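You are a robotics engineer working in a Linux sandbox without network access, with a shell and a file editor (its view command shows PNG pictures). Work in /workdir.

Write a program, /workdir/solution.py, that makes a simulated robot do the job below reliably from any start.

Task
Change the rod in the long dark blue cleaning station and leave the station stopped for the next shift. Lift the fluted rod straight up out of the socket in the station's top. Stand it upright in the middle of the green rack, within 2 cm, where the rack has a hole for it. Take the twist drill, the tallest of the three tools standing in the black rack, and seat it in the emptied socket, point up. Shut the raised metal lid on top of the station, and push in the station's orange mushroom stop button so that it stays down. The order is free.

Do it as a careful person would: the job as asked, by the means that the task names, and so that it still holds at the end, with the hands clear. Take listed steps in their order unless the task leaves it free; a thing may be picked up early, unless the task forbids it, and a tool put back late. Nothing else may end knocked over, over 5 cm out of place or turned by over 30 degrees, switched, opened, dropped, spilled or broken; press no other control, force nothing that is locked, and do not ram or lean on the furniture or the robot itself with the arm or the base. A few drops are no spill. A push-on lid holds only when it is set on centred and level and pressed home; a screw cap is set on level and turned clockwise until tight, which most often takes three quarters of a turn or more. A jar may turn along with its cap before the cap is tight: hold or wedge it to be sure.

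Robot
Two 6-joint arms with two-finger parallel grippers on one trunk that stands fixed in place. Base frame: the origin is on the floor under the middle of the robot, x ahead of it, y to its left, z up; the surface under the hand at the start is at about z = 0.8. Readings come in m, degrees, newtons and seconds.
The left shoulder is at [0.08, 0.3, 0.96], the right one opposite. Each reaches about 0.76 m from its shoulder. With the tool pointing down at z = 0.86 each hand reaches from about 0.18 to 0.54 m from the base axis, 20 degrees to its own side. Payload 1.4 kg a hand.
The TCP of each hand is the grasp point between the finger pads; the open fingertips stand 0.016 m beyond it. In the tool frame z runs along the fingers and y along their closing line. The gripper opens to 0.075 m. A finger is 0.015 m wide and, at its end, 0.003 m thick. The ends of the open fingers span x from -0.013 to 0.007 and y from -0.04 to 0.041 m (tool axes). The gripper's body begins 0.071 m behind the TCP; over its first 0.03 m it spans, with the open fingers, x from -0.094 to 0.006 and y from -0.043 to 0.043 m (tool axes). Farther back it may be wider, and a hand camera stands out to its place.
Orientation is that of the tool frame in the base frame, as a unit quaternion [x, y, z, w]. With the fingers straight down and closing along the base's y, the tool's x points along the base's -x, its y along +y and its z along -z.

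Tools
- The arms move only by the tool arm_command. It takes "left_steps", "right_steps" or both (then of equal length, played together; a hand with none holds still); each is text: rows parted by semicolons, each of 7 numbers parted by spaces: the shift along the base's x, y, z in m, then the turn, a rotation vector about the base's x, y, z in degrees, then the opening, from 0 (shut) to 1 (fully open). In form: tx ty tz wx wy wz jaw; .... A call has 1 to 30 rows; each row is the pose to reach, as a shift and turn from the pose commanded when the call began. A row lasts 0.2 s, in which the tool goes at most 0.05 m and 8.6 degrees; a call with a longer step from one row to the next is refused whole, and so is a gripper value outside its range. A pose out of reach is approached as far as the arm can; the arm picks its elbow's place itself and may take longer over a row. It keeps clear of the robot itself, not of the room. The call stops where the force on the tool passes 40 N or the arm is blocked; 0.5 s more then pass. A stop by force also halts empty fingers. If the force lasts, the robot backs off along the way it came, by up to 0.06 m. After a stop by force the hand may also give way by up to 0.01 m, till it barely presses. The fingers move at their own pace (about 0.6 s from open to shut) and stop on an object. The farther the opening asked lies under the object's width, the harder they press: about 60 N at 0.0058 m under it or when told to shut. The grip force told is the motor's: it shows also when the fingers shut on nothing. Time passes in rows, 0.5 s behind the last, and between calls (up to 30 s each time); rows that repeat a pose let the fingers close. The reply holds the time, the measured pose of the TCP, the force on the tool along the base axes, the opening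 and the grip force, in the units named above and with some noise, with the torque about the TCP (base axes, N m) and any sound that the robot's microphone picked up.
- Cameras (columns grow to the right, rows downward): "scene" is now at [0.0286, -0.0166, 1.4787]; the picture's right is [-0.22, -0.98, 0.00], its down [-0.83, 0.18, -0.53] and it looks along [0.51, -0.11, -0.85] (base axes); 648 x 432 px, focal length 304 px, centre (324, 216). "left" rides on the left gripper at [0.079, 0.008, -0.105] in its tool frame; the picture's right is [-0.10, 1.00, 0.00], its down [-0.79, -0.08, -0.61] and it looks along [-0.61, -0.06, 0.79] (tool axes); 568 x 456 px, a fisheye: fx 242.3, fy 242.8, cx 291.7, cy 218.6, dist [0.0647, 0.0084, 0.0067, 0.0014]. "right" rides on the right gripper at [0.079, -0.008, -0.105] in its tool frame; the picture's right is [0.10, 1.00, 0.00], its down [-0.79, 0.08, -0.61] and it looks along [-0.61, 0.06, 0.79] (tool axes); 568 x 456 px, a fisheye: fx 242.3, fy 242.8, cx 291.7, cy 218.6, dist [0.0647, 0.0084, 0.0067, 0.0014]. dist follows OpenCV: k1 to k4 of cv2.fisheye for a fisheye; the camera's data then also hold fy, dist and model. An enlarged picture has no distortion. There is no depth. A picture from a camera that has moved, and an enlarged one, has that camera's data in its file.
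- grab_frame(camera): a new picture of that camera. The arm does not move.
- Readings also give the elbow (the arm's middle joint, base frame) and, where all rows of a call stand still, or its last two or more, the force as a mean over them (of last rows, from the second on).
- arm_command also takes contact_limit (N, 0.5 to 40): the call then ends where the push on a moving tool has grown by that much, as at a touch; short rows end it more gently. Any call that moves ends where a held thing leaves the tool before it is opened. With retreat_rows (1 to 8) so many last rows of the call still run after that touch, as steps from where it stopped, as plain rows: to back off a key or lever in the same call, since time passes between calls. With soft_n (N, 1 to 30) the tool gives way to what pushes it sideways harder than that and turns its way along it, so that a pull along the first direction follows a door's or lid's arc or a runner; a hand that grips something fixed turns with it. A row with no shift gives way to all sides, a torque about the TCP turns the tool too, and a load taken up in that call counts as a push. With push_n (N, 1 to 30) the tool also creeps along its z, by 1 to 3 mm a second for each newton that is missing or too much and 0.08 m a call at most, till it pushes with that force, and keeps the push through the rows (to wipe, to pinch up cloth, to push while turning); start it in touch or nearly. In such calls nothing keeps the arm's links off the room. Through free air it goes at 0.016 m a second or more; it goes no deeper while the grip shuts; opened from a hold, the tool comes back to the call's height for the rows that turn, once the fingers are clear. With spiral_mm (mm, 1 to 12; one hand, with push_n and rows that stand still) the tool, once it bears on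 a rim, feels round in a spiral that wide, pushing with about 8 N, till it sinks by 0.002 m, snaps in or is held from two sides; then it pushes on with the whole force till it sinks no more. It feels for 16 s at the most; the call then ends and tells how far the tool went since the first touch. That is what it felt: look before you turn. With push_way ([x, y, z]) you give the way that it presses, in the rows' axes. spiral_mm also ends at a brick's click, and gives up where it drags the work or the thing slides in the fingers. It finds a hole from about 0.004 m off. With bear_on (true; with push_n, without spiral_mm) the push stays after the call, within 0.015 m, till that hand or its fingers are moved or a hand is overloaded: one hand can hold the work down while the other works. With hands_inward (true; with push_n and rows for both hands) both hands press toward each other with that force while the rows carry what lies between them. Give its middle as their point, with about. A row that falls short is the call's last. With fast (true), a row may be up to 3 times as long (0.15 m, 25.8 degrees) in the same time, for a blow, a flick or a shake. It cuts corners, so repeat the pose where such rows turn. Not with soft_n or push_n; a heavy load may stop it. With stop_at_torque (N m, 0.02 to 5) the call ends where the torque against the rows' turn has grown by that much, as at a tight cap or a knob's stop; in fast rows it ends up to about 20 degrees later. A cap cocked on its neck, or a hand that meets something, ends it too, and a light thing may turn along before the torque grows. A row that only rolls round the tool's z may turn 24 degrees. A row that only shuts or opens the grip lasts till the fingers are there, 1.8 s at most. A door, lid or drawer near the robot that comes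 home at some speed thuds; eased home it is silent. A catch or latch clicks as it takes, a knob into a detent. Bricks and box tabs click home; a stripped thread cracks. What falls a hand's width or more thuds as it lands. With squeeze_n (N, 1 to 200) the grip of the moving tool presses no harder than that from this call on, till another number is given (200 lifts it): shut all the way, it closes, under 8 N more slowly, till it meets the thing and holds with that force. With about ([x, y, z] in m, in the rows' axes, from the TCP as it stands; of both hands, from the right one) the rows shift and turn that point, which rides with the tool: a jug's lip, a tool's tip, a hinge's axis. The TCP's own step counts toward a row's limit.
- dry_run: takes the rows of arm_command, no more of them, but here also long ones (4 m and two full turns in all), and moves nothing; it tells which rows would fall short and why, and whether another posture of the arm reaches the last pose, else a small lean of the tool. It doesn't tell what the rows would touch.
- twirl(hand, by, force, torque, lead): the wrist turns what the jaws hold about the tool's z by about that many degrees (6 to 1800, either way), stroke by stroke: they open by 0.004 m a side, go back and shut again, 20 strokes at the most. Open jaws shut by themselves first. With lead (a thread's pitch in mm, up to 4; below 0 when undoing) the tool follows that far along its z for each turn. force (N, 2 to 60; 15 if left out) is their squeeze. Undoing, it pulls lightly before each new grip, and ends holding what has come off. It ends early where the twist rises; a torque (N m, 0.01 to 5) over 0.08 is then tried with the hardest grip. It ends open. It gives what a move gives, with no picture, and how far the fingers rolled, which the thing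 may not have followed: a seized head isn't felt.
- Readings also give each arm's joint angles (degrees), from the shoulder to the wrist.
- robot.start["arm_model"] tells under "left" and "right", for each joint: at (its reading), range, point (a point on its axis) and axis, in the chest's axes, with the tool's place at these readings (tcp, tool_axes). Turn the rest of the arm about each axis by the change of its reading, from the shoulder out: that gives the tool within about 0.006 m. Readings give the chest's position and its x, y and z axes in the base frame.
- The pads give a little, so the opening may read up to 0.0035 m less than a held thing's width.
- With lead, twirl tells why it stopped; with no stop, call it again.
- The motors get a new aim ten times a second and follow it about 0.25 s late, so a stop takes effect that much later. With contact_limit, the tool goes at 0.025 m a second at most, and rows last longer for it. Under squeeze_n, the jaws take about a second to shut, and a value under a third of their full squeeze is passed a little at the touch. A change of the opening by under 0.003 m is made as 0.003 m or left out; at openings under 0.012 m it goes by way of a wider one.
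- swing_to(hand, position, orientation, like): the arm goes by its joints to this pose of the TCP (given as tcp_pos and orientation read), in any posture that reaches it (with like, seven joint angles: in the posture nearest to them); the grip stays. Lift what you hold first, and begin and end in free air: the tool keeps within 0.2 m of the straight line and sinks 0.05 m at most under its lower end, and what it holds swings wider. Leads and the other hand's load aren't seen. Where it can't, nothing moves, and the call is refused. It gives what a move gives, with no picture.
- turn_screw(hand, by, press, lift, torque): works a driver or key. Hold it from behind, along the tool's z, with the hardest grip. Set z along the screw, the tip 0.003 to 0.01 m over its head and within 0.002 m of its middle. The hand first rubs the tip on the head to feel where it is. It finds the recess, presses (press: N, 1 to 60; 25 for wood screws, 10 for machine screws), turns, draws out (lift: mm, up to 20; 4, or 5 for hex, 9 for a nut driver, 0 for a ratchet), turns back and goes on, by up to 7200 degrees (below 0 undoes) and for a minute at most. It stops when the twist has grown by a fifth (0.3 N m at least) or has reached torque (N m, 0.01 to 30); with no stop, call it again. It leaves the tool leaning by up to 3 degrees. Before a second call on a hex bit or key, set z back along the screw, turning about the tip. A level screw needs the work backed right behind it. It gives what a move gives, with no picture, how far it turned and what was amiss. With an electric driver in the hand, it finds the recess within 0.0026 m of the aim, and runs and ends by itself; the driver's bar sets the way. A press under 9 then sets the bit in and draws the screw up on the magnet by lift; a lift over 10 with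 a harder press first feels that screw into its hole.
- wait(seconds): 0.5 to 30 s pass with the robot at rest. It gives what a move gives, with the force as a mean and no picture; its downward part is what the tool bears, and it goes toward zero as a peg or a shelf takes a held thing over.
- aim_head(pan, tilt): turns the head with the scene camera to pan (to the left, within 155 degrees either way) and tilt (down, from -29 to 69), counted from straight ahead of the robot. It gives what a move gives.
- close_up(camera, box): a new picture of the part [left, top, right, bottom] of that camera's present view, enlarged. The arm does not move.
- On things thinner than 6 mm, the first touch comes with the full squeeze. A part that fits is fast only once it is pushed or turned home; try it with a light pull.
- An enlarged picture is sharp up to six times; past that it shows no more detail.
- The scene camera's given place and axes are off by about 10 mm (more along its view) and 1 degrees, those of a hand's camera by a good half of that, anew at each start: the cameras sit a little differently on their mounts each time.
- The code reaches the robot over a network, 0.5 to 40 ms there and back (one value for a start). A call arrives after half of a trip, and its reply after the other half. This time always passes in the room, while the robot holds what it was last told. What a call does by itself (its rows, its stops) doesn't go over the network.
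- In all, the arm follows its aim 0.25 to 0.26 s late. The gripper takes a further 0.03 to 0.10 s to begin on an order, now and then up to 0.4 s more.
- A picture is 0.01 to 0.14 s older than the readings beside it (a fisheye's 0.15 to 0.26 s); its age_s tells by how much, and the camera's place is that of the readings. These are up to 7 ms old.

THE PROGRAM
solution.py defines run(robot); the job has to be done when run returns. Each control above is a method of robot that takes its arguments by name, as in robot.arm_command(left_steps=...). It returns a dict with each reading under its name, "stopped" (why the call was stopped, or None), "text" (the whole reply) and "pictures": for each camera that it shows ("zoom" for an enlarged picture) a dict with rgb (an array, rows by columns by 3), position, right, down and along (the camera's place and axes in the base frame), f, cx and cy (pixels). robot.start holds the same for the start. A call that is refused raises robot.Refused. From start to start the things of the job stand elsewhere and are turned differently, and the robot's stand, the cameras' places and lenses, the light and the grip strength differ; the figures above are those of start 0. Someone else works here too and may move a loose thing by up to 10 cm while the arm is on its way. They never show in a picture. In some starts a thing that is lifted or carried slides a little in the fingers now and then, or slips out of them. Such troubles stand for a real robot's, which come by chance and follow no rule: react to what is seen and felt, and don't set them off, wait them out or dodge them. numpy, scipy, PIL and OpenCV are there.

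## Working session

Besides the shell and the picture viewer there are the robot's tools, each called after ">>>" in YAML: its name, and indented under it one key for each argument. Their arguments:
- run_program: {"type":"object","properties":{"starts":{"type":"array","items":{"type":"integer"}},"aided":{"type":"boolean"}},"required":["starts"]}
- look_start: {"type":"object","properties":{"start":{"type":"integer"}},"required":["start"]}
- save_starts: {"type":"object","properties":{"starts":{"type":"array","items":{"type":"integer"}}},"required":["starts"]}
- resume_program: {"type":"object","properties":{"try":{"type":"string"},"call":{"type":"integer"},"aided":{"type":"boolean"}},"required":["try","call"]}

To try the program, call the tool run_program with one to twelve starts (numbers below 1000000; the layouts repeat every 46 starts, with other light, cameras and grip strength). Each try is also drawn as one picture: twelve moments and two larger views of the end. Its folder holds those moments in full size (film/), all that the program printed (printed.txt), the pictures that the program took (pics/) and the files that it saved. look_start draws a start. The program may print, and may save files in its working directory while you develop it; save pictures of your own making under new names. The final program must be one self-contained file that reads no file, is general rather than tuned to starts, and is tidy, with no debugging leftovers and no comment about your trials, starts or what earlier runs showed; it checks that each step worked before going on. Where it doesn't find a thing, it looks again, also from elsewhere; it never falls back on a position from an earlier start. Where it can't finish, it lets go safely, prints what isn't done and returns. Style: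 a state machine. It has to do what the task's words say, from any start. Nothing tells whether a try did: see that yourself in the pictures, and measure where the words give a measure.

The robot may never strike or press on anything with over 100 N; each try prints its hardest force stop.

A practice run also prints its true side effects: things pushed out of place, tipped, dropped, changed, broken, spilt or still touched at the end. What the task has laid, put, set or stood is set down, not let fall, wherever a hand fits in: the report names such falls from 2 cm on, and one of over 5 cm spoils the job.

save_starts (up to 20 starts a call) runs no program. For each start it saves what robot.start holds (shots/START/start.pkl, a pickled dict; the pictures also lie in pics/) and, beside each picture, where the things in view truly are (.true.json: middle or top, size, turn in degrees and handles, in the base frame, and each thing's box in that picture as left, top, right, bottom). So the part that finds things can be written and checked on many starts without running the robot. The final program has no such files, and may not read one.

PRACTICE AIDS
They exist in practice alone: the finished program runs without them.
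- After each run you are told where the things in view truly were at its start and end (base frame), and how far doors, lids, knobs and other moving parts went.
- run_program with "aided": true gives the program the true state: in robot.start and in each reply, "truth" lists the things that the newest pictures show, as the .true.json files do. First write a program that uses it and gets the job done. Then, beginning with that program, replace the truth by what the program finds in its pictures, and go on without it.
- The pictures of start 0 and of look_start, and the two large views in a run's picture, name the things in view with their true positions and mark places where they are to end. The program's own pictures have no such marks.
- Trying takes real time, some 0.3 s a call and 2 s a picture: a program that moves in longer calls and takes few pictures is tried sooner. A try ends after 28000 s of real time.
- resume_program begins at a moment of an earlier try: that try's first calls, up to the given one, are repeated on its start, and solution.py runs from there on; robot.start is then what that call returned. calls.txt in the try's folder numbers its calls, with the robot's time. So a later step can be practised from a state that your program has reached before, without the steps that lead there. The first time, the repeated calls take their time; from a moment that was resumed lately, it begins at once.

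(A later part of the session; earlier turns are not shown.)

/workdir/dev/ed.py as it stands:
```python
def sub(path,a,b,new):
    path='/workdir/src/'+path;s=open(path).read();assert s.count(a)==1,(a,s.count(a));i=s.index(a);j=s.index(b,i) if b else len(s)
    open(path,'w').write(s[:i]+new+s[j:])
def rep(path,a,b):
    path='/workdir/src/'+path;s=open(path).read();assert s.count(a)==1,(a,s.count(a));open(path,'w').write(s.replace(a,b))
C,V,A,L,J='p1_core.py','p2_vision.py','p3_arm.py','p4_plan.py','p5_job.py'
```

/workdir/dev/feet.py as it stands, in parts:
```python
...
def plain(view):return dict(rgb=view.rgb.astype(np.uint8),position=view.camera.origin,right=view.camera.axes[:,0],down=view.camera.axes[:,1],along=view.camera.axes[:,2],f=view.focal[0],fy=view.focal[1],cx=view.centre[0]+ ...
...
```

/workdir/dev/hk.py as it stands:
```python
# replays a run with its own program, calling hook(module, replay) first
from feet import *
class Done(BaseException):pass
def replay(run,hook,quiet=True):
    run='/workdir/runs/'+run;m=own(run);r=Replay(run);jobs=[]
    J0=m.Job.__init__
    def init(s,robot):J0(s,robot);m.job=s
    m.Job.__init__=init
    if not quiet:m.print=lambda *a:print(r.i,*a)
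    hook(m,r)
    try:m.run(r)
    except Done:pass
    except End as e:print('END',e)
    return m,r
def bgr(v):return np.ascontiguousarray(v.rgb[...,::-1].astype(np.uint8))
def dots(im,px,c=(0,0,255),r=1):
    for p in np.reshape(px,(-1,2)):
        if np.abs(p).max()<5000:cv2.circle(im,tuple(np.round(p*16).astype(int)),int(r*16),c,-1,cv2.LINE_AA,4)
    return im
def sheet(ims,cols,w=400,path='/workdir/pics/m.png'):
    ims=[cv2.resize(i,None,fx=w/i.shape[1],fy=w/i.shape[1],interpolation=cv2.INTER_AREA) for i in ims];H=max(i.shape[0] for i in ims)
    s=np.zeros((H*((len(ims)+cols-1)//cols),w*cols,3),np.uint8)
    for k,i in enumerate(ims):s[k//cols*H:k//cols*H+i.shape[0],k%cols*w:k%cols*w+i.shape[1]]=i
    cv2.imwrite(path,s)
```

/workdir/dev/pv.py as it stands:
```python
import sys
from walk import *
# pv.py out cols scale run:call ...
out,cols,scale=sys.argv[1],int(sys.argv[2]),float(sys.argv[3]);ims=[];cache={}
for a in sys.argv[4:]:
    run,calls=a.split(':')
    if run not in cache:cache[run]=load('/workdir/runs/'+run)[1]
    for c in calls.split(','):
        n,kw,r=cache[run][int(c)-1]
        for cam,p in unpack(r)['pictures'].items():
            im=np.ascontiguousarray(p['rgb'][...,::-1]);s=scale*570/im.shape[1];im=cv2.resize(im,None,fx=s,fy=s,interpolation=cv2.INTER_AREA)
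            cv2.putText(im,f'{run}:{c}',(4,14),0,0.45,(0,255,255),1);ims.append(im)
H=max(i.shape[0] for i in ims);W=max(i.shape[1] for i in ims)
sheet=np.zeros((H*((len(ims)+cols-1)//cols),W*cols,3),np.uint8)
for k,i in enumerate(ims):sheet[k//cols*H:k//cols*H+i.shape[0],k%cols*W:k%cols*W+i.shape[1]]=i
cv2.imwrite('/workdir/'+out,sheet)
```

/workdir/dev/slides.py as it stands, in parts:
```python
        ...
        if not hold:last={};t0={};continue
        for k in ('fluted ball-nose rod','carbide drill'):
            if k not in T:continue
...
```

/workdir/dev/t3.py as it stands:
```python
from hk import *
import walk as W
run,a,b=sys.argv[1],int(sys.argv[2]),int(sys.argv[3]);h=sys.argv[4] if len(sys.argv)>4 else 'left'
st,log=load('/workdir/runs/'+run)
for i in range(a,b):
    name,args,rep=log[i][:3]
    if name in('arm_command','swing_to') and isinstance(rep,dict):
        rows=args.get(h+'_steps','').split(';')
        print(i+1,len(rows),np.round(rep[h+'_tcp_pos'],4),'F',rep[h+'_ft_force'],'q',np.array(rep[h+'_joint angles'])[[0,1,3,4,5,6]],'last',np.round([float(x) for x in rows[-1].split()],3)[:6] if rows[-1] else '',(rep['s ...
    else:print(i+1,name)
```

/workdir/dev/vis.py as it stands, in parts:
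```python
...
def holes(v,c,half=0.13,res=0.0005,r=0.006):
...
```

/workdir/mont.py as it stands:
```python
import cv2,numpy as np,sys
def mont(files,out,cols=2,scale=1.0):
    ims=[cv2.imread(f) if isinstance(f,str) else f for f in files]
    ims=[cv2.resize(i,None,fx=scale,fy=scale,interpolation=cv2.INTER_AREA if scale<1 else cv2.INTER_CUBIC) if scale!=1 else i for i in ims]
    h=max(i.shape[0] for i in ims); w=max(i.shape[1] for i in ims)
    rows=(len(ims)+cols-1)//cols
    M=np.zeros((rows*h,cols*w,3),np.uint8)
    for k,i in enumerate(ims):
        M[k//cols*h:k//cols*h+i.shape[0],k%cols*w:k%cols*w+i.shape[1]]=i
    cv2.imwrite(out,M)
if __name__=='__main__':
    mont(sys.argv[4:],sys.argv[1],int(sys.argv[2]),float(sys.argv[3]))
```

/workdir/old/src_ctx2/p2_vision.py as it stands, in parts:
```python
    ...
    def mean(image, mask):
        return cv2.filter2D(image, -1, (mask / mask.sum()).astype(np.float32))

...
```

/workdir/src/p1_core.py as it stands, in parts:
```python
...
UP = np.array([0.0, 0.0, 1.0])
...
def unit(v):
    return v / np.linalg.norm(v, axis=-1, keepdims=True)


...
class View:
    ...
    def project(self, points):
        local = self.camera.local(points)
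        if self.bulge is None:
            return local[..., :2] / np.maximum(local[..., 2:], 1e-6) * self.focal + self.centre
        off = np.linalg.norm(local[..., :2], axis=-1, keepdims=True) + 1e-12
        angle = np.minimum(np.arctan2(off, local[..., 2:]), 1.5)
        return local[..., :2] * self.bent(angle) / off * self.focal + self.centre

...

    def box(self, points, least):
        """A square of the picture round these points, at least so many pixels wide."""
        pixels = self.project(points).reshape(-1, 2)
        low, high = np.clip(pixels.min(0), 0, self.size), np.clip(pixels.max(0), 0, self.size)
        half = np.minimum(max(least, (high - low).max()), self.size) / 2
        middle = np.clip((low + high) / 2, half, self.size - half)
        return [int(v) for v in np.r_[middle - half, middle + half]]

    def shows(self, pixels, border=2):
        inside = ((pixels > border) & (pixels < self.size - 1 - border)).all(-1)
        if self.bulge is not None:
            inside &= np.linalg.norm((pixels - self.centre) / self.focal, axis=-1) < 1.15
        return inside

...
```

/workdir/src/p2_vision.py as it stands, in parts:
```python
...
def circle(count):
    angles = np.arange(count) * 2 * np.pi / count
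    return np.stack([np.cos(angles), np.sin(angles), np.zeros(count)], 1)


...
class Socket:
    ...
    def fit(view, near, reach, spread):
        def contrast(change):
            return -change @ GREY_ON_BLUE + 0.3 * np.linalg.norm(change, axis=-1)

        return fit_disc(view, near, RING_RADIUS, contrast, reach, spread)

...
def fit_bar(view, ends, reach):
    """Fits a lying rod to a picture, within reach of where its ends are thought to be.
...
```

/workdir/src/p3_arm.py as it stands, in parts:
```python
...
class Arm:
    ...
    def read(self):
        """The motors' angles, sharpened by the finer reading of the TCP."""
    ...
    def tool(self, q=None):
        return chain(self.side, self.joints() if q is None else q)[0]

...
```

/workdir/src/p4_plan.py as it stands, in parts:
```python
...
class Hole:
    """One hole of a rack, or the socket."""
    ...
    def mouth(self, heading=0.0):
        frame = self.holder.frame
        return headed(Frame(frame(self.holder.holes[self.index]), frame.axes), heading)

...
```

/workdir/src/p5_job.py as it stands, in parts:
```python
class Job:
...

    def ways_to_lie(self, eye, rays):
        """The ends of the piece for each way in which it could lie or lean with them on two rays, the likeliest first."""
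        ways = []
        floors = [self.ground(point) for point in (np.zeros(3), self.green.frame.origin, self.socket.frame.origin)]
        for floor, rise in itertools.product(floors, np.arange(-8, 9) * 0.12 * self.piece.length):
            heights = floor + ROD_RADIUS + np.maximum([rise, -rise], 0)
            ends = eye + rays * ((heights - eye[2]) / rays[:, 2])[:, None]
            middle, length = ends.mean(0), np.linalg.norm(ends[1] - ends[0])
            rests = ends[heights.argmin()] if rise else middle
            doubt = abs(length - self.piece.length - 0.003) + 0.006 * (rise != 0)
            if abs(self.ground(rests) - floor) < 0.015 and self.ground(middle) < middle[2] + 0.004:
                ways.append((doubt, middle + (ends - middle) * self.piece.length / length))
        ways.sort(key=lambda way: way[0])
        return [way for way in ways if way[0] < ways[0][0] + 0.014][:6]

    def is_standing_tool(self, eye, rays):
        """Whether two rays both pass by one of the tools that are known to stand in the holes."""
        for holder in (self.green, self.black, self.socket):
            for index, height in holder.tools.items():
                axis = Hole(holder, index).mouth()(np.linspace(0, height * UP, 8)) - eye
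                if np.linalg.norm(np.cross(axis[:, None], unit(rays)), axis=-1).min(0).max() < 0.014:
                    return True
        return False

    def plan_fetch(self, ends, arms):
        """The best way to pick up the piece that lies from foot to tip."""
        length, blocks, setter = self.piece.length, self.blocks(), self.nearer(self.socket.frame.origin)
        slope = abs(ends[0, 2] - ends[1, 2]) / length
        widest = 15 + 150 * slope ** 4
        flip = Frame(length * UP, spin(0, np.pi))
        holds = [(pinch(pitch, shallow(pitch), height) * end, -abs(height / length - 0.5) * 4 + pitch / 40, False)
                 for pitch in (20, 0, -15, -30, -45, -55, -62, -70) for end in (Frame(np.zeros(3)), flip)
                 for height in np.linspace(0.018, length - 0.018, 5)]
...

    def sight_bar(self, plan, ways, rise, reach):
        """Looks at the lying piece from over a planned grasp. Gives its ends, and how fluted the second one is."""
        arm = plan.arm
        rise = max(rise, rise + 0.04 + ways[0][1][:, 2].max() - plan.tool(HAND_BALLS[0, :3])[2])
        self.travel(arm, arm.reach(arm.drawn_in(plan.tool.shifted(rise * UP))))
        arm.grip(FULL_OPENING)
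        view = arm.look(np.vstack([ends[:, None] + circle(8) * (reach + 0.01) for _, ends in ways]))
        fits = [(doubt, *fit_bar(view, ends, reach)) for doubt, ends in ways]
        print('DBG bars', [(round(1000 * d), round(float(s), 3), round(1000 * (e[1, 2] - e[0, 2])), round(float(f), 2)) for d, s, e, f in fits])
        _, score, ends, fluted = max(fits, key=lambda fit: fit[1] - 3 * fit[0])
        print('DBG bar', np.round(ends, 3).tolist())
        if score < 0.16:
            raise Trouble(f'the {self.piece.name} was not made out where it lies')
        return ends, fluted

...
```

```bash
cd /workdir; grep -E "DBG (state|new|ways|fetch|bar|touch|pinch)|^[0-9]+ [a-z_]+:" runs/037_start217/dbg.txt | awk '$1>=150' | head -48 | cut -c1-220; cat dev/an16.py
```

```text
160 DBG state set_piece
162 set_piece: the left arm was stopped: stopped in row 26 (left hand): the held thing left the tool; the commanded pose is now the measured one
162 DBG state find_piece
167 DBG state seek_piece
178 DBG new [[0.383, 0.389, 0.8], [0.427, 0.352, 0.8]] 6 False
179 DBG ways 0.264 -0.07 0 [(6, [[0.382, 0.374, 0.805], [0.389, 0.311, 0.867]]), (8, [[0.365, 0.357, 0.839], [0.369, 0.294, 0.902]])]
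179 DBG state fetch_piece
179 DBG fetch 10.5 left False [0.385 0.348 0.848] [-42.   0.  -2.] [ 0.94 -0.    0.34] 0.036 [ 13.  20. 111.  52.  24.  98.]
183 DBG bars [(6, 0.116, 62, -0.95), (8, 0.167, 63, 2.56), (9, 0.068, -56, 1.28), (13, 0.07, -53, 1.4), (16, 0.17, 66, 2.57), (16, 0.133, 57, -1.43)]
183 DBG bar [[0.35, 0.355, 0.839], [0.347, 0.293, 0.902]]
183 DBG fetch 10.5 left False [0.348 0.329 0.883] [42.  0. 28.] [-0.94  0.   -0.34] 0.036 [ 12.  11. 115.  61.  24. 106.]
186 DBG bars [(0, 0.207, 63, 2.79)]
186 DBG bar [[0.347, 0.353, 0.839], [0.341, 0.291, 0.902]]
186 DBG fetch 10.0 left False [0.345 0.33  0.878] [-44.   0.  11.] [ 1. -0. -0.] 0.036 [ 31.  37. 102.  72.  35. -44.]
191 DBG touch [-1.9 -1.1 -9.7]
191 DBG touch [-1.9 -1.1 -9.7]
191 DBG touch [-1.9 -1.1 -9.7]
193 DBG pinch 0.0 [ -2.4  -1.7 -12.3]
194 fetch_piece: the fingers missed the drill
198 DBG state seek_piece
209 DBG new [[0.383, 0.389, 0.8], [0.427, 0.352, 0.8]] 6 False
210 DBG ways 0.264 0.11 1 [(6, [[0.382, 0.374, 0.805], [0.389, 0.311, 0.867]]), (8, [[0.365, 0.357, 0.839], [0.369, 0.294, 0.902]])]
210 DBG state fetch_piece
210 DBG fetch 10.5 left False [0.385 0.348 0.848] [42.  0. 28.] [-0.94  0.   -0.34] 0.036 [ 13.  20. 111.  52.  24.  98.]
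214 DBG bars [(6, 0.114, 62, -0.92), (8, 0.17, 63, 2.44), (9, 0.071, -58, 1.2), (13, 0.073, -56, 1.14), (16, 0.175, 66, 2.48), (16, 0.134, 57, -1.59)]
214 DBG bar [[0.35, 0.355, 0.839], [0.347, 0.293, 0.902]]
214 DBG fetch 10.5 left False [0.349 0.329 0.883] [42.  0. 28.] [-0.94  0.   -0.34] 0.036 [ 12.  11. 114.  61.  25. 106.]
217 DBG bars [(0, 0.204, 63, 2.62)]
217 DBG bar [[0.348, 0.354, 0.839], [0.342, 0.291, 0.902]]
217 DBG fetch 10.0 left False [0.346 0.33  0.878] [-44.   0.  11.] [ 1. -0. -0.] 0.036 [ 31.  37. 102.  72.  35. -44.]
222 DBG touch [-0.3 -0.5 -8.6]
222 DBG touch [-0.3 -0.5 -8.6]
222 DBG touch [-0.3 -0.5 -8.6]
224 DBG pinch 0.0 [ -1.   -1.4 -10.8]
225 fetch_piece: the fingers missed the drill
229 DBG state seek_piece
240 DBG new [[0.383, 0.389, 0.8], [0.427, 0.352, 0.8]] 6 False
241 DBG ways 0.265 -0.06 2 [(6, [[0.382, 0.374, 0.805], [0.389, 0.311, 0.867]]), (8, [[0.365, 0.357, 0.839], [0.369, 0.294, 0.902]])]
241 DBG state fetch_piece
241 DBG fetch 10.5 left False [0.385 0.348 0.848] [-42.   0.  -2.] [ 0.94 -0.    0.34] 0.036 [ 13.  20. 111.  52.  24.  98.]
245 DBG bars [(6, 0.117, 62, -0.98), (8, 0.17, 63, 2.56), (9, 0.069, -59, 1.4), (13, 0.073, -59, 1.46), (15, 0.174, 66, 2.58), (16, 0.132, 57, -1.43)]
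245 DBG bar [[0.35, 0.355, 0.839], [0.347, 0.293, 0.902]]
245 DBG fetch 10.5 left False [0.348 0.329 0.883] [42.  0. 28.] [-0.94  0.   -0.34] 0.036 [ 12.  11. 115.  61.  25. 106.]
248 DBG bars [(0, 0.204, 63, 2.85)]
248 DBG bar [[0.347, 0.354, 0.839], [0.341, 0.291, 0.902]]
248 DBG fetch 10.0 left False [0.345 0.33  0.878] [-44.   0.  11.] [ 1. -0. -0.] 0.036 [ 31.  37. 102.  72.  35. -44.]
253 DBG touch [ -0.9  -0.2 -11.5]
253 DBG touch [ -0.9  -0.2 -11.5]
from walk import *
run=sys.argv[1];a,b=int(sys.argv[2]),int(sys.argv[3]);key=sys.argv[4]
st,log=load('/workdir/runs/'+run);last=None
for i in range(a-1,b):
    n,kw,r=log[i]
    if isinstance(r,tuple):continue
    t=r.get('truth') or [];t=t['things'] if isinstance(t,dict) else t
    s=[f"{x['name'][:8]} {x.get('centre')} tilt {x.get('tilt')} yaw {x.get('yaw')}" for x in t if any(k in x['name'] for k in key.split(','))]
    h='right' if 'right' in str(kw) else 'left'
    print(i+1,n[:5],r.get(h+'_tcp_pos'),r.get(h+'_grip_width'),r.get('stopped') or '',s if s!=last else '');last=s
```

View /workdir/runs/037_start217/film.png

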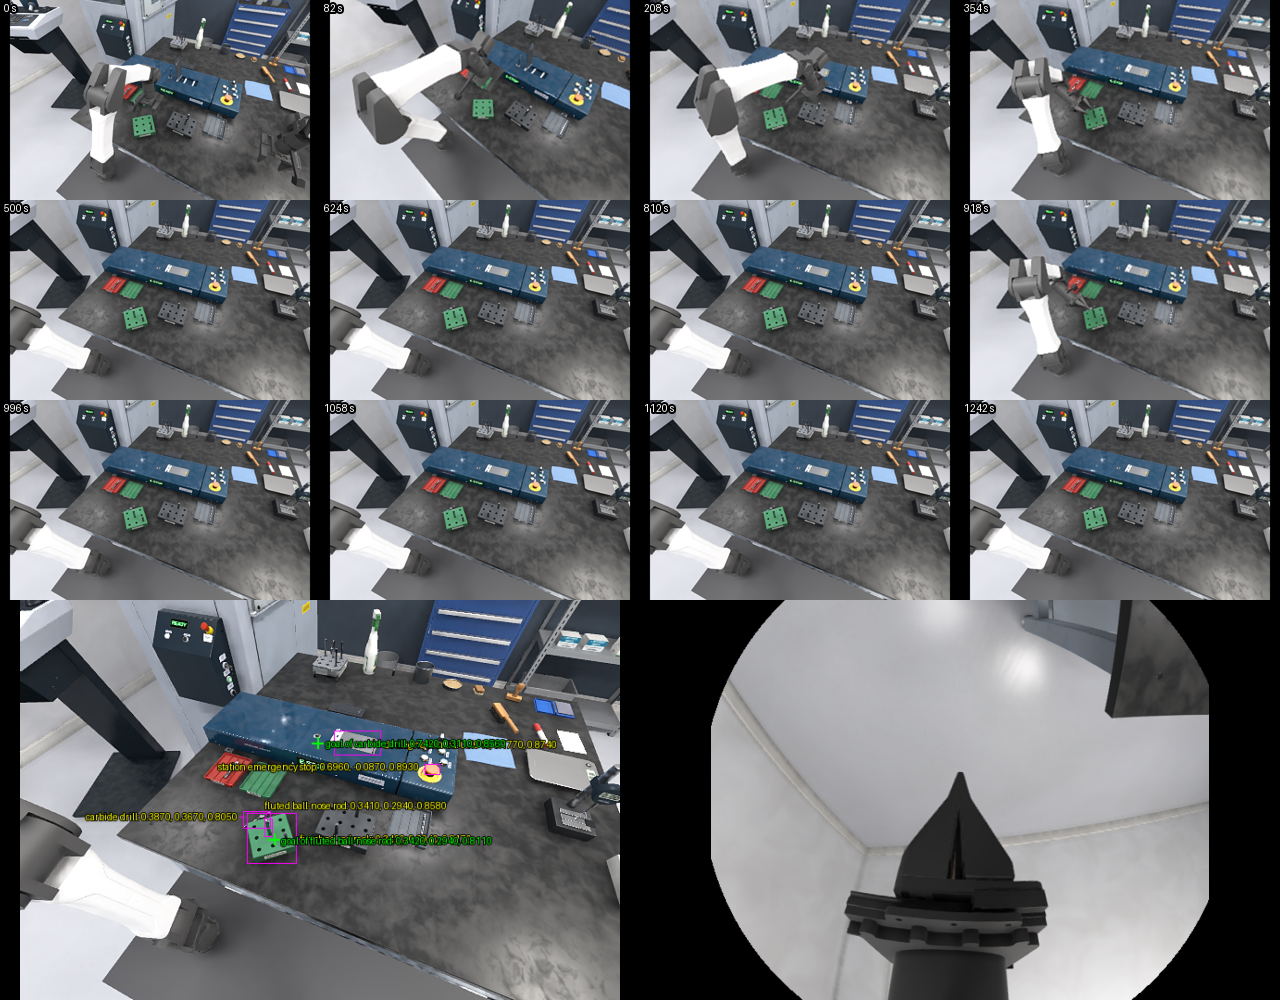

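```bash
cd /workdir/dev; python3 pv.py pics/m.png 3 0.8 037_start217:179,183,186; sed -n '/^class Scan/,$p' ../src/p2_vision.py
```

```text
class Scan:
    """Enlarged pictures of the bench from the head, laid side by side onto the table's plane."""

    cell = 0.00125

    def __init__(self, views, frame, half):
        total, cover = 0.0, 1e-6
        for view in views:
            colour, seen, local = overhead(view, frame, half, self.cell)
            total, cover = total + np.log(colour + 15) * seen[..., None], cover + seen[..., None]
        self.shade = ndimage.gaussian_filter(total / cover, (0.8, 0.8, 0))
        self.frame, self.places, self.eye = frame, frame(local), views[0].camera.origin

    def novelty(self, before):
        """From 0 to 1, how plainly each place shows a thing that an earlier scan did not."""
        def spread(shade, size):
            return ndimage.minimum_filter(shade, (size, size, 1)), ndimage.maximum_filter(shade, (size, size, 1))

        shade = self.shade - np.median(self.shade - before.shade, (0, 1))
        (low, high), (dark, bright) = spread(before.shade, 3), spread(shade, 9)
        change = np.maximum(low - shade, shade - high).max(-1)
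        return np.clip(np.minimum(change / 0.12, (bright - dark).max(-1) / 0.25) - 1, 0, 1)

    def new_bars(self, before):
        """The ends of the long things that an earlier scan did not show, the plainest first."""
        novelty = self.novelty(before)
        labels, _ = ndimage.label(ndimage.gaussian_filter(novelty, 3) > 0.12)
        sizes = np.bincount(labels.ravel(), novelty.ravel() * (labels.ravel() > 0))
        bars = []
        for label in np.argsort(-sizes)[:4]:
            points = self.places[(labels == label) & (novelty > 0.3)]
            if sizes[label] > 50:
                middle = points.mean(0)
                way = np.linalg.svd(points - middle, full_matrices=False)[2][0]
                bars.append(middle + np.outer(np.percentile((points - middle) @ way, [0.5, 99.5]), way))
        return [ends for ends in bars if 0.04 < np.linalg.norm(ends[1] - ends[0]) < 0.17]

    def room(self, front):
        """How far each place lies from all that is not bare table, which reaches no farther than x = front."""
        slope = np.hypot(*(ndimage.gaussian_filter(self.shade, (1.5, 1.5, 0), order=order)
                           for order in ((1, 0, 0), (0, 1, 0)))).max(-1)
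        edges = ndimage.binary_dilation(slope > 0.045, iterations=4, border_value=1)
        labels, _ = ndimage.label(~edges & (self.places[..., 0] < front))
        return ndimage.distance_transform_edt(labels == 1 + np.bincount(labels.ravel())[1:].argmax()) * self.cell


def fit_bar(view, ends, reach):
    """Fits a lying rod to a picture, within reach of where its ends are thought to be.

    Gives how plainly it shows, its ends, and how much more fluted its second half is than its first.
    """
    cell, middle, length = 0.0005, ends.mean(0), np.linalg.norm(ends[1] - ends[0])
    way, sight = (ends[1] - ends[0]) / length, unit(middle - view.camera.origin)
    normal = unit(sight - (sight @ way) * way)
    shown = int((length + ROD_RADIUS * abs(sight @ way) / (sight @ normal)) / cell)
    along, across = (np.arange(-half, half, cell) for half in (shown * cell / 2 + reach + 0.012, reach + 0.012))
    off = np.hypot(np.maximum(np.abs(along)[:, None], 0), across) / reach
    fits = []
    for angle in np.radians(np.arange(-6, 6.1, 1.5)):
        lengthwise = turn(angle * normal) @ way
        plane = middle + along[:, None, None] * lengthwise + across[:, None] * np.cross(normal, lengthwise)
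        shade = np.log(view.sample(view.project(plane)) + 15)
        streaks = np.linalg.norm(ndimage.gaussian_filter(shade, (2, 1, 0), order=(0, 1, 0)), axis=-1)
        streaks = ndimage.uniform_filter1d(np.sqrt(streaks), 21, axis=1)
        band = streaks - 0.5 * np.maximum(np.roll(streaks, 21, 1), np.roll(streaks, -21, 1))
        beyond = ndimage.uniform_filter1d(streaks, 16, axis=0)
        score = (ndimage.uniform_filter1d(band, shown, axis=0)
                 - 0.15 * sum(np.roll(beyond, side * (shown // 2 + 10), 0) for side in (-1, 1)))
        score = np.where(off < 1, score - 0.03 * off ** 2, -np.inf)
        row, column = np.unravel_index(score.argmax(), score.shape)
        core = shade[row - shown * 4 // 10:row + shown * 4 // 10, column - 7:column + 8]
        ripple = np.linalg.norm(ndimage.gaussian_filter(core, (1.5, 0.7, 0), order=(1, 0, 0)), axis=-1).mean(1)
        first, _, second = (np.median(part) for part in np.array_split(ripple, 3))
        found = plane[row, column] + np.outer([-0.5, 0.5], lengthwise) * length
        scale = (middle - view.camera.origin)[2] / (plane[row, column] - view.camera.origin)[2]
        fits.append((score[row, column], found + (scale - 1) * (plane[row, column] - view.camera.origin),
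                     np.log(second / first)))
    return max(fits, key=lambda fit: fit[0])
```

View /workdir/pics/m.png

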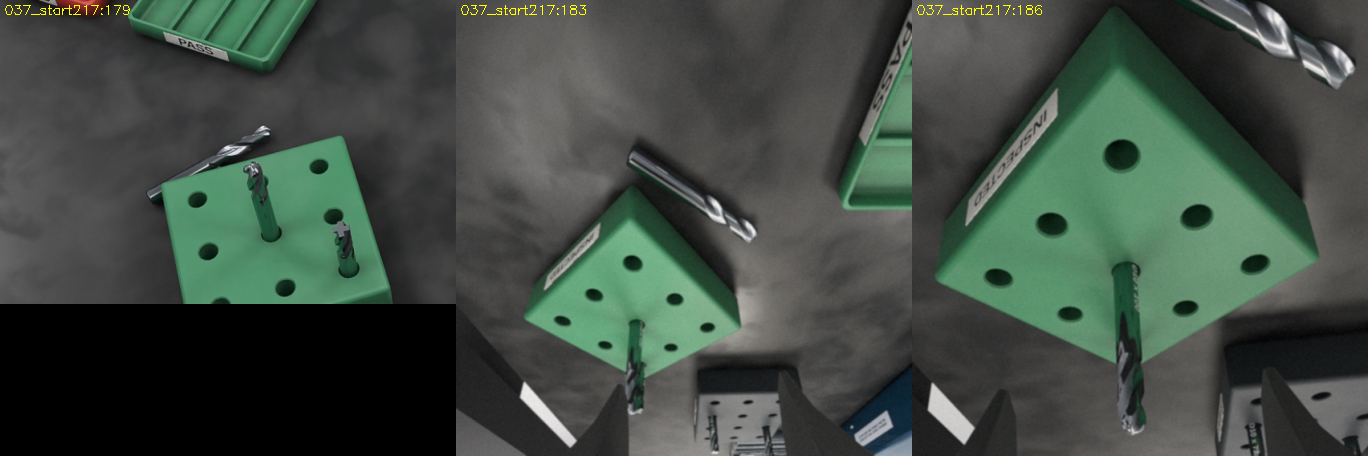

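```bash
cd /workdir; grep -E "DBG (state|new|ways|fetch|bar|touch|pinch|cap|force)|^[0-9]+ [a-z_]+:" runs/037_start213/dbg.txt | head -24 | cut -c1-160; cd dev; python3 an16.py 037_start213 96 108 fluted | cut -c1-200; grep -l "left the tool" ../runs/03[3-7]*/printed.txt ../runs/02[0-5]*/printed.txt 2>/dev/null | wc -l; ls -d ../runs/03[3-7]* | wc -l;  grep "left the tool" ../runs/03[3-7]*/printed.txt | cut -c1-120
```

```text
0 DBG state next_part
0 DBG state begin
18 DBG state next_part
18 DBG state survey
30 DBG state next_part
30 DBG state press_button
38 DBG cap before 0.026000000000000037 20
41 DBG force 6 [] [0.0059 0.0014 0.0415]
44 DBG cap after None
45 press_button: the stop button did not stay down
45 DBG state press_button
52 DBG cap before 0.035400000000000056 20
54 DBG force 7 ['heard: click'] [-0.0012  0.0002  0.0247]
57 DBG cap after None
62 DBG state next_part
62 DBG state inspect
69 DBG state next_part
69 DBG state shut_lid
80 DBG state next_part
80 DBG state choose_rod
90 DBG state take_piece
108 DBG state set_piece
113 set_piece: the left arm was stopped: stopped in row 27 (left hand): the held thing left the tool; the commanded pose is now the measured one
113 DBG state find_piece
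96 arm_c [0.7938, 0.3103, 0.9647] 0.04  ['fluted b [0.792, 0.311, 0.906] tilt 0 yaw 0.0']
97 arm_c [0.7935, 0.3118, 0.9546] 0.04  
98 close None None  
99 arm_c [0.7961, 0.3115, 0.9489] 0.04  
100 arm_c [0.7937, 0.3143, 0.9399] 0.04  
101 arm_c [0.7949, 0.3133, 0.9461] 0.04  
102 arm_c [0.7951, 0.3125, 0.9451] 0.0083  
103 arm_c [0.795, 0.3123, 0.9456] 0.0083  ['fluted b [0.793, 0.311, 0.906] tilt 0 yaw 0.0']
104 arm_c [0.7949, 0.3121, 0.9604] 0.0083  ['fluted b [0.792, 0.311, 0.919] tilt 0 yaw -1.0']
105 arm_c [0.7939, 0.3122, 0.965] 0.0083  ['fluted b [0.791, 0.311, 0.925] tilt 0 yaw -1.0']
106 arm_c [0.7933, 0.3122, 0.9664] 0.0083  ['fluted b [0.789, 0.311, 0.926] tilt 1 yaw -1.0']
107 arm_c [0.793, 0.3124, 0.9751] 0.0083  ['fluted b [0.789, 0.311, 0.935] tilt 0 yaw -1.0']
108 arm_c [0.7755, 0.3136, 1.0289] 0.0083  ['fluted b [0.773, 0.313, 0.988] tilt 1 yaw 0.0']
5
45
../runs/033_start117/printed.txt:take_piece: the left arm was stopped: stopped in row 5 (left hand): the held thing left
../runs/037_start213/printed.txt:set_piece: the left arm was stopped: stopped in row 27 (left hand): the held thing left
../runs/037_start217/printed.txt:set_piece: the left arm was stopped: stopped in row 26 (left hand): the held thing left
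../runs/037_start220/printed.txt:take_piece: the left arm was stopped: stopped in row 5 (left hand): the held thing left
```

```bash
cd /workdir/dev; python3 an16.py 037_start213 109 116 fluted | cut -c1-230; python3 t3.py 037_start213 108 114 | cut -c1-160; python3 an16.py 037_start217 155 164 carbide\ d | cut -c1-230; python3 pv.py pics/m.png 4 0.7 037_start213:37,38,44,52
```

```text
109 arm_c [0.2507, 0.3247, 1.001] 0.0083  ['fluted b [0.228, 0.32, 0.979] tilt 43 yaw 6.0']
110 grab_ None None  
111 close None None  
112 arm_c [0.2507, 0.3247, 1.0009] 0.0083  ['fluted b [0.227, 0.32, 0.979] tilt 43 yaw 6.0']
113 arm_c [0.296, 0.3423, 1.038] 0.0 stopped in row 27 (left hand): the held thing left the tool; the commanded pose is now the measured one ['fluted b [0.236, 0.419, 0.823] tilt 162 yaw 89.0']
114 swing [0.2961, 0.3423, 1.0381] 0.0  ['fluted b [0.169, 0.328, 0.102] tilt 124 yaw 175.0']
115 arm_c [0.2554, 0.3124, 0.9985] 0.0  ['fluted b [0.191, 0.207, 0.005] tilt 90 yaw -173.0']
116 arm_c [0.2557, 0.3125, 0.9992] 0.0  
109 26 [0.2507 0.3247 1.001 ] F [1.5, 0.0, 1.3] q [ -9.7 -36.7 127.1  59.   87.8   2. ] last [-0.526  0.008 -0.045 -5.004 45.588  6.797] 
110 grab_frame
111 close_up
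112 1 [0.2507 0.3247 1.0009] F [1.1, 1.4, 1.5] q [ -9.7 -36.7 127.1  59.   87.8   2. ] last [0. 0. 0. 0. 0. 0.] 
113 30 [0.296  0.3423 1.038 ] F [0.6, -0.1, 2.9] q [-43.9 -15.2 117.6  79.3  24.4 -91.7] last [  0.059   0.03    0.044  -6.073 -44.509 -54.522] stopped in row 2
114 1 [0.2961 0.3423 1.0381] F [0.1, -0.1, 0.7] q [-43.8 -15.2 117.5  79.2  24.4 -91.6] last  
155 arm_c [0.453, 0.0825, 0.8718] 0.0086  ['carbide  [0.451, 0.084, 0.853] tilt 1 yaw 142.0']
156 arm_c [0.4532, 0.0827, 0.8721] 0.0086  
157 arm_c [0.4533, 0.0832, 0.8808] 0.0086  ['carbide  [0.451, 0.084, 0.861] tilt 1 yaw 142.0']
158 arm_c [0.4537, 0.0833, 0.8932] 0.0086  ['carbide  [0.451, 0.084, 0.873] tilt 1 yaw 142.0']
159 arm_c [0.4539, 0.0838, 0.9054] 0.0086  ['carbide  [0.451, 0.085, 0.885] tilt 1 yaw 142.0']
160 arm_c [0.4522, 0.0836, 0.9581] 0.0086  ['carbide  [0.451, 0.085, 0.938] tilt 0 yaw 142.0']
161 arm_c [0.4522, 0.0836, 0.9582] 0.0086  
162 arm_c [0.7065, 0.2839, 1.099] 0.0 stopped in row 26 (left hand): the held thing left the tool; the commanded pose is now the measured one ['carbide  [0.387, 0.367, 0.805] tilt 90 yaw -122.0']
163 swing [0.7065, 0.2836, 1.0989] 0.0  
164 arm_c [0.6426, 0.3458, 1.0156] 0.0  
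```

View /workdir/pics/m.png

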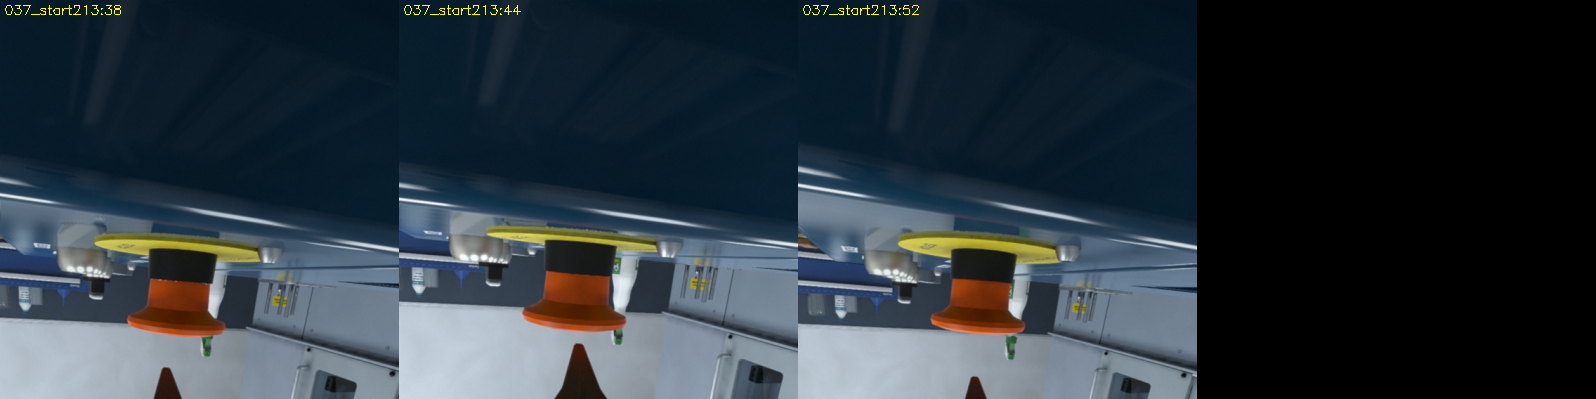

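```bash
cd /workdir/dev; cat hk.py; cat inject_drop.py; cat an23.py | head -30; python3 t3.py 037_start213 38 43 right | cut -c1-220; python3 t3.py 037_start213 40 41 left| cut -c1-250
```

```text
# replays a run with its own program, calling hook(module, replay) first
from feet import *
class Done(BaseException):pass
def replay(run,hook,quiet=True):
    run='/workdir/runs/'+run;m=own(run);r=Replay(run);jobs=[]
    J0=m.Job.__init__
    def init(s,robot):J0(s,robot);m.job=s
    m.Job.__init__=init
    if not quiet:m.print=lambda *a:print(r.i,*a)
    hook(m,r)
    try:m.run(r)
    except Done:pass
    except End as e:print('END',e)
    return m,r
def bgr(v):return np.ascontiguousarray(v.rgb[...,::-1].astype(np.uint8))
def dots(im,px,c=(0,0,255),r=1):
    for p in np.reshape(px,(-1,2)):
        if np.abs(p).max()<5000:cv2.circle(im,tuple(np.round(p*16).astype(int)),int(r*16),c,-1,cv2.LINE_AA,4)
    return im
def sheet(ims,cols,w=400,path='/workdir/pics/m.png'):
    ims=[cv2.resize(i,None,fx=w/i.shape[1],fy=w/i.shape[1],interpolation=cv2.INTER_AREA) for i in ims];H=max(i.shape[0] for i in ims)
    s=np.zeros((H*((len(ims)+cols-1)//cols),w*cols,3),np.uint8)
    for k,i in enumerate(ims):s[k//cols*H:k//cols*H+i.shape[0],k%cols*w:k%cols*w+i.shape[1]]=i
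    cv2.imwrite(path,s)
# practice only: lets the piece go once at a chance moment of its carry
_init,_play=Job.__init__,Arm.play
def _i(s,robot):
    _init(s,robot);s.rig.job=s
    s.rng=np.random.default_rng(int(robot.start['pictures']['scene']['rgb'].sum())%100000+SALT)
    s.when={n:int(s.rng.choice([4,5,5,6,6,7,8,9,10])) for n in('rod','drill')};s.count=collections.Counter()
def _p(a,aims,**o):
    j=a.rig.job
    if j.held and j.piece.name in j.when:
        j.count[j.piece.name]+=1
        if j.count[j.piece.name]==j.when[j.piece.name]:
            _play(a,aims[:int(j.rng.integers(1,len(aims)+1))]);a.opening=0.016;_play(a,[a.aim]*5);a.opening=0.0
            _play(a,[raised(a.aim,1)]*5)
            print('DBG INJECTED',j.piece.name,j.count[j.piece.name],np.round(a.tool().origin,3))
            raise Trouble('injected drop')
    return _play(a,aims,**o)
Job.__init__,Arm.play=_i,_p
SALT=1
# geometry of every fetch: planned roll/askew/pitch and result
from hk import *
import re
for run in sum([sorted(glob.glob('/workdir/runs/'+p)) for p in sys.argv[1:]],[]):
    L=open(run+'/dbg.txt').read().split('\n');st,log=load(run)
    W=__import__('walk')
    for k,l in enumerate(L):
        if 'DBG pinch' not in l:continue
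        i=int(l.split()[0]);f=[x for x in L[:k] if 'DBG fetch' in x][-1];b=eval([x for x in L[:k] if 'DBG bar ' in x][-1].split('bar')[1])
        h=f.split()[4];q=np.radians([float(x) for x in f[f.rindex('[')+1:-1].split()]);T=W.chain(1 if h=='left' else -1,q)[0]
        b=np.array(b);u=W.unit(b[1]-b[0]);y=T.axes[:,1];z=T.axes[:,2]
        tip=T(W.TIP);along=(tip-b[0])@u
        print(run[-11:],i,h[0],f.split()[5],'roll %3.0f askew %3.0f down %3.0f along %3.0f z0 %.3f rise %3.0f'%(np.degrees(np.arcsin(y[2])),np.degrees(np.arcsin(y@u)),np.degrees(np.arcsin(-z[2])),1000*along,b[:,2].min(),1000*abs(b[1,2]-b[0,2])),'| touch',L[k-1].split('touch')[1],'pinch',l.split('pinch')[1])
39 5 [ 0.7361 -0.0921  0.914 ] F [0.1, 0.3, 2.3] q [16.8 60.2 56.5 -7.6 89.   1.6] last [-0.003  0.003 -0.03  -0.06   0.299  0.254] 
40 4 [ 0.7362 -0.0922  0.9109] F [-7.6, -2.7, 5.2] q [16.8 60.3 57.3 -8.8 89.2  1.6] last [-0.02  -0.006 -0.052 -2.474  8.173  0.004] 
41 4 [ 0.7399 -0.0915  0.9197] F [0.7, -0.2, 1.0] q [ 16.8  60.2  57.  -10.2  89.3   1.9] last [-0.012 -0.004 -0.025 -1.237  4.095  0.003] stopped in row 4 (right hand): the arm was blocked (hand on something 
42 4 [ 0.7383 -0.0922  0.9163] F [0.2, -0.7, -0.2] q [16.7 60.2 57.  -9.3 89.3  1.9] last [0. 0. 0. 0. 0. 0.] 
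43 4 [ 0.7301 -0.0958  0.9209] F [0.5, 0.6, -2.8] q [16.6 59.1 54.5 -1.3 88.7  1.5] last [-0.004 -0.003  0.028 -0.756  1.642  0.534] 
41 1 [-0.0234  0.6044  0.9929] F [0.4, -0.2, 0.5] q [-105.2   10.    89.9   70.2   90.3   -0.1] last  stopped in row 4 (right hand): the arm was blocked (hand on something 
```

```bash
cd /workdir/dev; cat > /tmp/e2.py <<'E'
import sys;sys.path.insert(0,'/workdir/dev')
from ed import *
rep(C,'''    def box(self, points, least):''','''    def without(self, points, radius):
        """The same picture, smeared so far round these points that what stands there does not show."""
        mask, width = np.zeros(self.rgb.shape[:2], np.float32), 1.0
        for point in points:
            pixel, size = self.project(point), radius * self.focal[0] / np.linalg.norm(point - self.camera.origin)
            if self.shows(pixel, -size):
                cv2.circle(mask, tuple(map(int, pixel)), int(size), 1, -1)
                width = max(width, size)
        other, mask = copy.copy(self), cv2.GaussianBlur(mask, (0, 0), width / 6)[..., None]
        other.rgb = self.rgb + mask * (cv2.GaussianBlur(self.rgb, (0, 0), width) - self.rgb)
        return other

    def box(self, points, least):''')
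rep(J,'''            doubt = abs(length - self.piece.length - 0.003) + 0.006 * (rise != 0)
''','''            unseen = self.piece.length + 0.003 - length
            doubt = abs(unseen) + 0.006 if rise else max(-unseen, min(unseen, 0.005 + unseen / 5))
''')
sub(J,'''    def is_standing_tool(self, eye, rays):''','''    def plan_fetch''','''    def standing_tools(self):
        """Points along each of the tools that are known to stand in the holes."""
        return [Hole(holder, index).mouth()(np.linspace(0, height * UP, 12))
                for holder in (self.green, self.black, self.socket) for index, height in holder.tools.items()]

    def is_standing_tool(self, eye, rays):
        """Whether two rays both pass by one standing tool."""
        return any(np.linalg.norm(np.cross(axis[:, None] - eye, unit(rays)), axis=-1).min(0).max() < 0.014
                   for axis in self.standing_tools())

    def missed_at(self, ends):
        """How often the piece was sought in vain between these ends."""
        return sum(np.linalg.norm(place - ends.mean(0)) < 0.012 for place in self.misses)

''')
rep(J,'''        fits = [(doubt, *fit_bar(view, ends, reach)) for doubt, ends in ways]
''','''        view = view.without(np.reshape(self.standing_tools(), (-1, 3)), 0.009)
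        fits = [(doubt, *fit_bar(view, ends, reach)) for doubt, ends in ways]
''')
rep(J,'''key=lambda fit: fit[1] - 3 * fit[0])''','''key=lambda fit: fit[1] - 3 * fit[0] - 0.02 * self.missed_at(fit[2]))''')
E
python3 /tmp/e2.py; cat feet.py | head -30; cat walk.py | head -30; cat b7.py | head -40
```

```text
# collects the arguments of vision functions by replaying runs with their own program
import sys,types,io,contextlib
from harness import *
def own(run):
    m=types.ModuleType('old');sys.modules['old']=m;exec(compile(open(run+'/prog.py').read(),run+'/prog.py','exec'),m.__dict__);m.print=lambda *a:None;return m
def plain(view):return dict(rgb=view.rgb.astype(np.uint8),position=view.camera.origin,right=view.camera.axes[:,0],down=view.camera.axes[:,1],along=view.camera.axes[:,2],f=view.focal[0],fy=view.focal[1],cx=view.centre[0]+.5,cy=view.centre[1]+.5,**({} if view.bulge is None else dict(model='fisheye',dist=view.bulge)))
if __name__=='__main__':
    path='/workdir/dev/feet.pkl';D=pickle.load(open(path,'rb')) if os.path.exists(path) else []
    for run in sum([sorted(glob.glob('/workdir/runs/'+p)) for p in sys.argv[1:]],[]):
        if any(d['run']==os.path.basename(run) for d in D):continue
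        m=own(run);r=Replay(run)
        if not hasattr(m,'fit_foot'):continue
        of=m.fit_foot
        def ff(view,foot,play,*a):
            out=of(view,foot,play,*a)
            p=plain(view);p['rgb']=cv2.imencode('.png',p['rgb'])[1]
            D.append(dict(run=os.path.basename(run),i=r.i,pic=p,foot=(foot.origin,foot.axes),play=play,old=getattr(out,'origin',out)));return out
        m.fit_foot=ff
        try:m.run(r)
        except (End,Exception) as e:print(run,repr(e)[:80])
    pickle.dump(D,open(path,'wb'));print(len(D))
import sys; sys.path.insert(0,'/workdir/dev');sys.path.insert(0,'/workdir')
from harness import *
P=module();globals().update({k:v for k,v in P.__dict__.items() if not k.startswith('__')})
from mont import mont
class Fake:pass
def walk(run):
    """yields (call number, name, kw, view, arms, truth) for each picture"""
    st,log=load(run);rig=Fake();rig.robot=Fake();rig.robot.start=unpack(st);rig.readings=dict(st)
    arms={h:Arm(rig,h) for h in('left','right')};T={}
    def note(r):
        t=r.get('truth') or [];t=t['things'] if isinstance(t,dict) else t
        for x in t:T[x['name']]=x
    note(st)
    for i,(n,kw,r) in enumerate(log):
        if isinstance(r,tuple):continue
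        rig.readings.update(r);note(r)
        for c,p in unpack(r)['pictures'].items():
            v=View(p);h=kw['camera']
            if h in arms:
                a=arms[h];v=v.carried(a.tool()*Frame(a.mount)*a.tool(a.read()).inverse())
            yield i+1,h,kw,v,arms,T
def bgr(v):return np.ascontiguousarray(v.rgb[...,::-1].astype(np.uint8))
def dots(im,px,c=(0,0,255),r=1):
    for p in np.reshape(px,(-1,2)):
        if np.abs(p).max()<5000:cv2.circle(im,tuple(np.round(p*16).astype(int)),int(r*16),c,-1,cv2.LINE_AA,4)
    return im
from hk import *
ims=[]
def mk(calls):
  def hook(m,r):
    of=m.fit_bar;last={}
    def ff(view,ends,reach):
        out=of(view,ends,reach);last['v']=view;last['e']=out[1];return out
    m.fit_bar=ff
    op=m.Job.plan_fetch
    def pf(s,ends,arms):
        p=op(s,ends,arms)
        if r.i in calls:
            v=last['v'];im=bgr(v);dots(im,v.project(np.linspace(ends[0],ends[1],12)),r=2)
            for y in(-.5,.5):dots(im,v.project(p.tool(np.array([[0.004,y*p.opening,0.016]]))),(0,255,0),4)
            dots(im,v.project(p.arm.tool()(m.FINGERTIPS)),(255,255,0),4);ims.append(im)
            print(r.i,np.degrees(p.arm.bias),p.arm.mount,v.camera.origin)
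        if r.i>=max(calls):raise Done()
        return p
    m.Job.plan_fetch=pf
  return hook
for a in sys.argv[1:]:
    run,c=a.split(':');replay(run,mk([int(x) for x in c.split(',')]))
sheet(ims,3,440)
```

```bash
cd /workdir/dev; cat > c1.py <<'E'
# collects the first looks at fallen pieces
from hk import *
import walk as W,pickle
D=[]
def mk(run):
  def hook(m,r):
    if not hasattr(m.Job,'ways_to_lie') or not hasattr(m.Job,'sight_bar'):raise Done()
    rec={};ow=m.Job.ways_to_lie
    def w(s,eye,rays):
        out=ow(s,eye,rays);rec[id(out)]=(out,eye,rays);return out
    m.Job.ways_to_lie=w
    ol=m.Arm.look;last={}
    def l(a,*x,**k):last['v']=ol(a,*x,**k);return last['v']
    m.Arm.look=l
    osb=m.Job.sight_bar
    def sb(s,plan,ways,rise,reach):
        out=None
        try:out=osb(s,plan,ways,rise,reach);return out
        finally:
            if id(ways) in rec and 'v' in last:
                T={}
                for n,kw,rep in r.log[:r.i]:
                    if isinstance(rep,tuple):continue
                    t=rep.get('truth') or [];t=t['things'] if isinstance(t,dict) else t
                    for x in t:T[x['name']]=x
                x=T['fluted ball-nose rod' if s.piece.name=='rod' else 'carbide drill']
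                p=plain(last['v']);p['rgb']=cv2.imencode('.png',p['rgb'])[1]
                D.append(dict(run=run,i=r.i,pic=p,eye=rec[id(ways)][1],rays=rec[id(ways)][2],old=out and out[0],truth=x,length=s.piece.length,
                   holders=[(h.frame.origin,h.frame.axes,dict(h.tools)) for h in(s.green,s.black,s.socket)]))
                if sum(d['run']==run for d in D)>=5:raise Done()
    m.Job.sight_bar=sb
  return hook
for run in sorted(glob.glob('/workdir/runs/0[23]*')):
    if not os.path.exists(run+'/dbg.txt') or 'DBG bars' not in open(run+'/dbg.txt').read():continue
    run=os.path.basename(run)
    if int(run[:3])<24:continue
    try:replay(run,mk(run))
    except Done:pass
    except Exception as e:print(run,repr(e)[:100])
    print(run,len(D),flush=True);pickle.dump(D,open('bars.pkl','wb'))
E
grep -l "DBG bars" ../runs/0[23]*/dbg.txt | wc -l; sed -n '/^class Replay/,/^class\|^def /p' harness.py; (timeout 560 python3 c1.py > /tmp/c1.txt 2>&1; tail -3 /tmp/c1.txt)
```

```text
11
class Replay:
    class Refused(Exception):pass
    def __init__(s,run):
        st,s.log=load(run);s.start=unpack(st);s.i=0;s.truth={};s.note(st)
    note=Logger.note
    def __getattr__(s,name):
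        def f(**kw):
            if s.i>=len(s.log) or s.log[s.i][0]!=name:raise End(f'call {s.i+1} {name} vs {s.log[s.i][0] if s.i<len(s.log) else None}')
            r=s.log[s.i][2];s.i+=1
            if isinstance(r,tuple):raise s.Refused(r[1])
            s.note(r);return unpack(r)
        return f
def source():
  ret = ret.dtype.type(ret / rcount)
033_start37 45
037_start217 50
```

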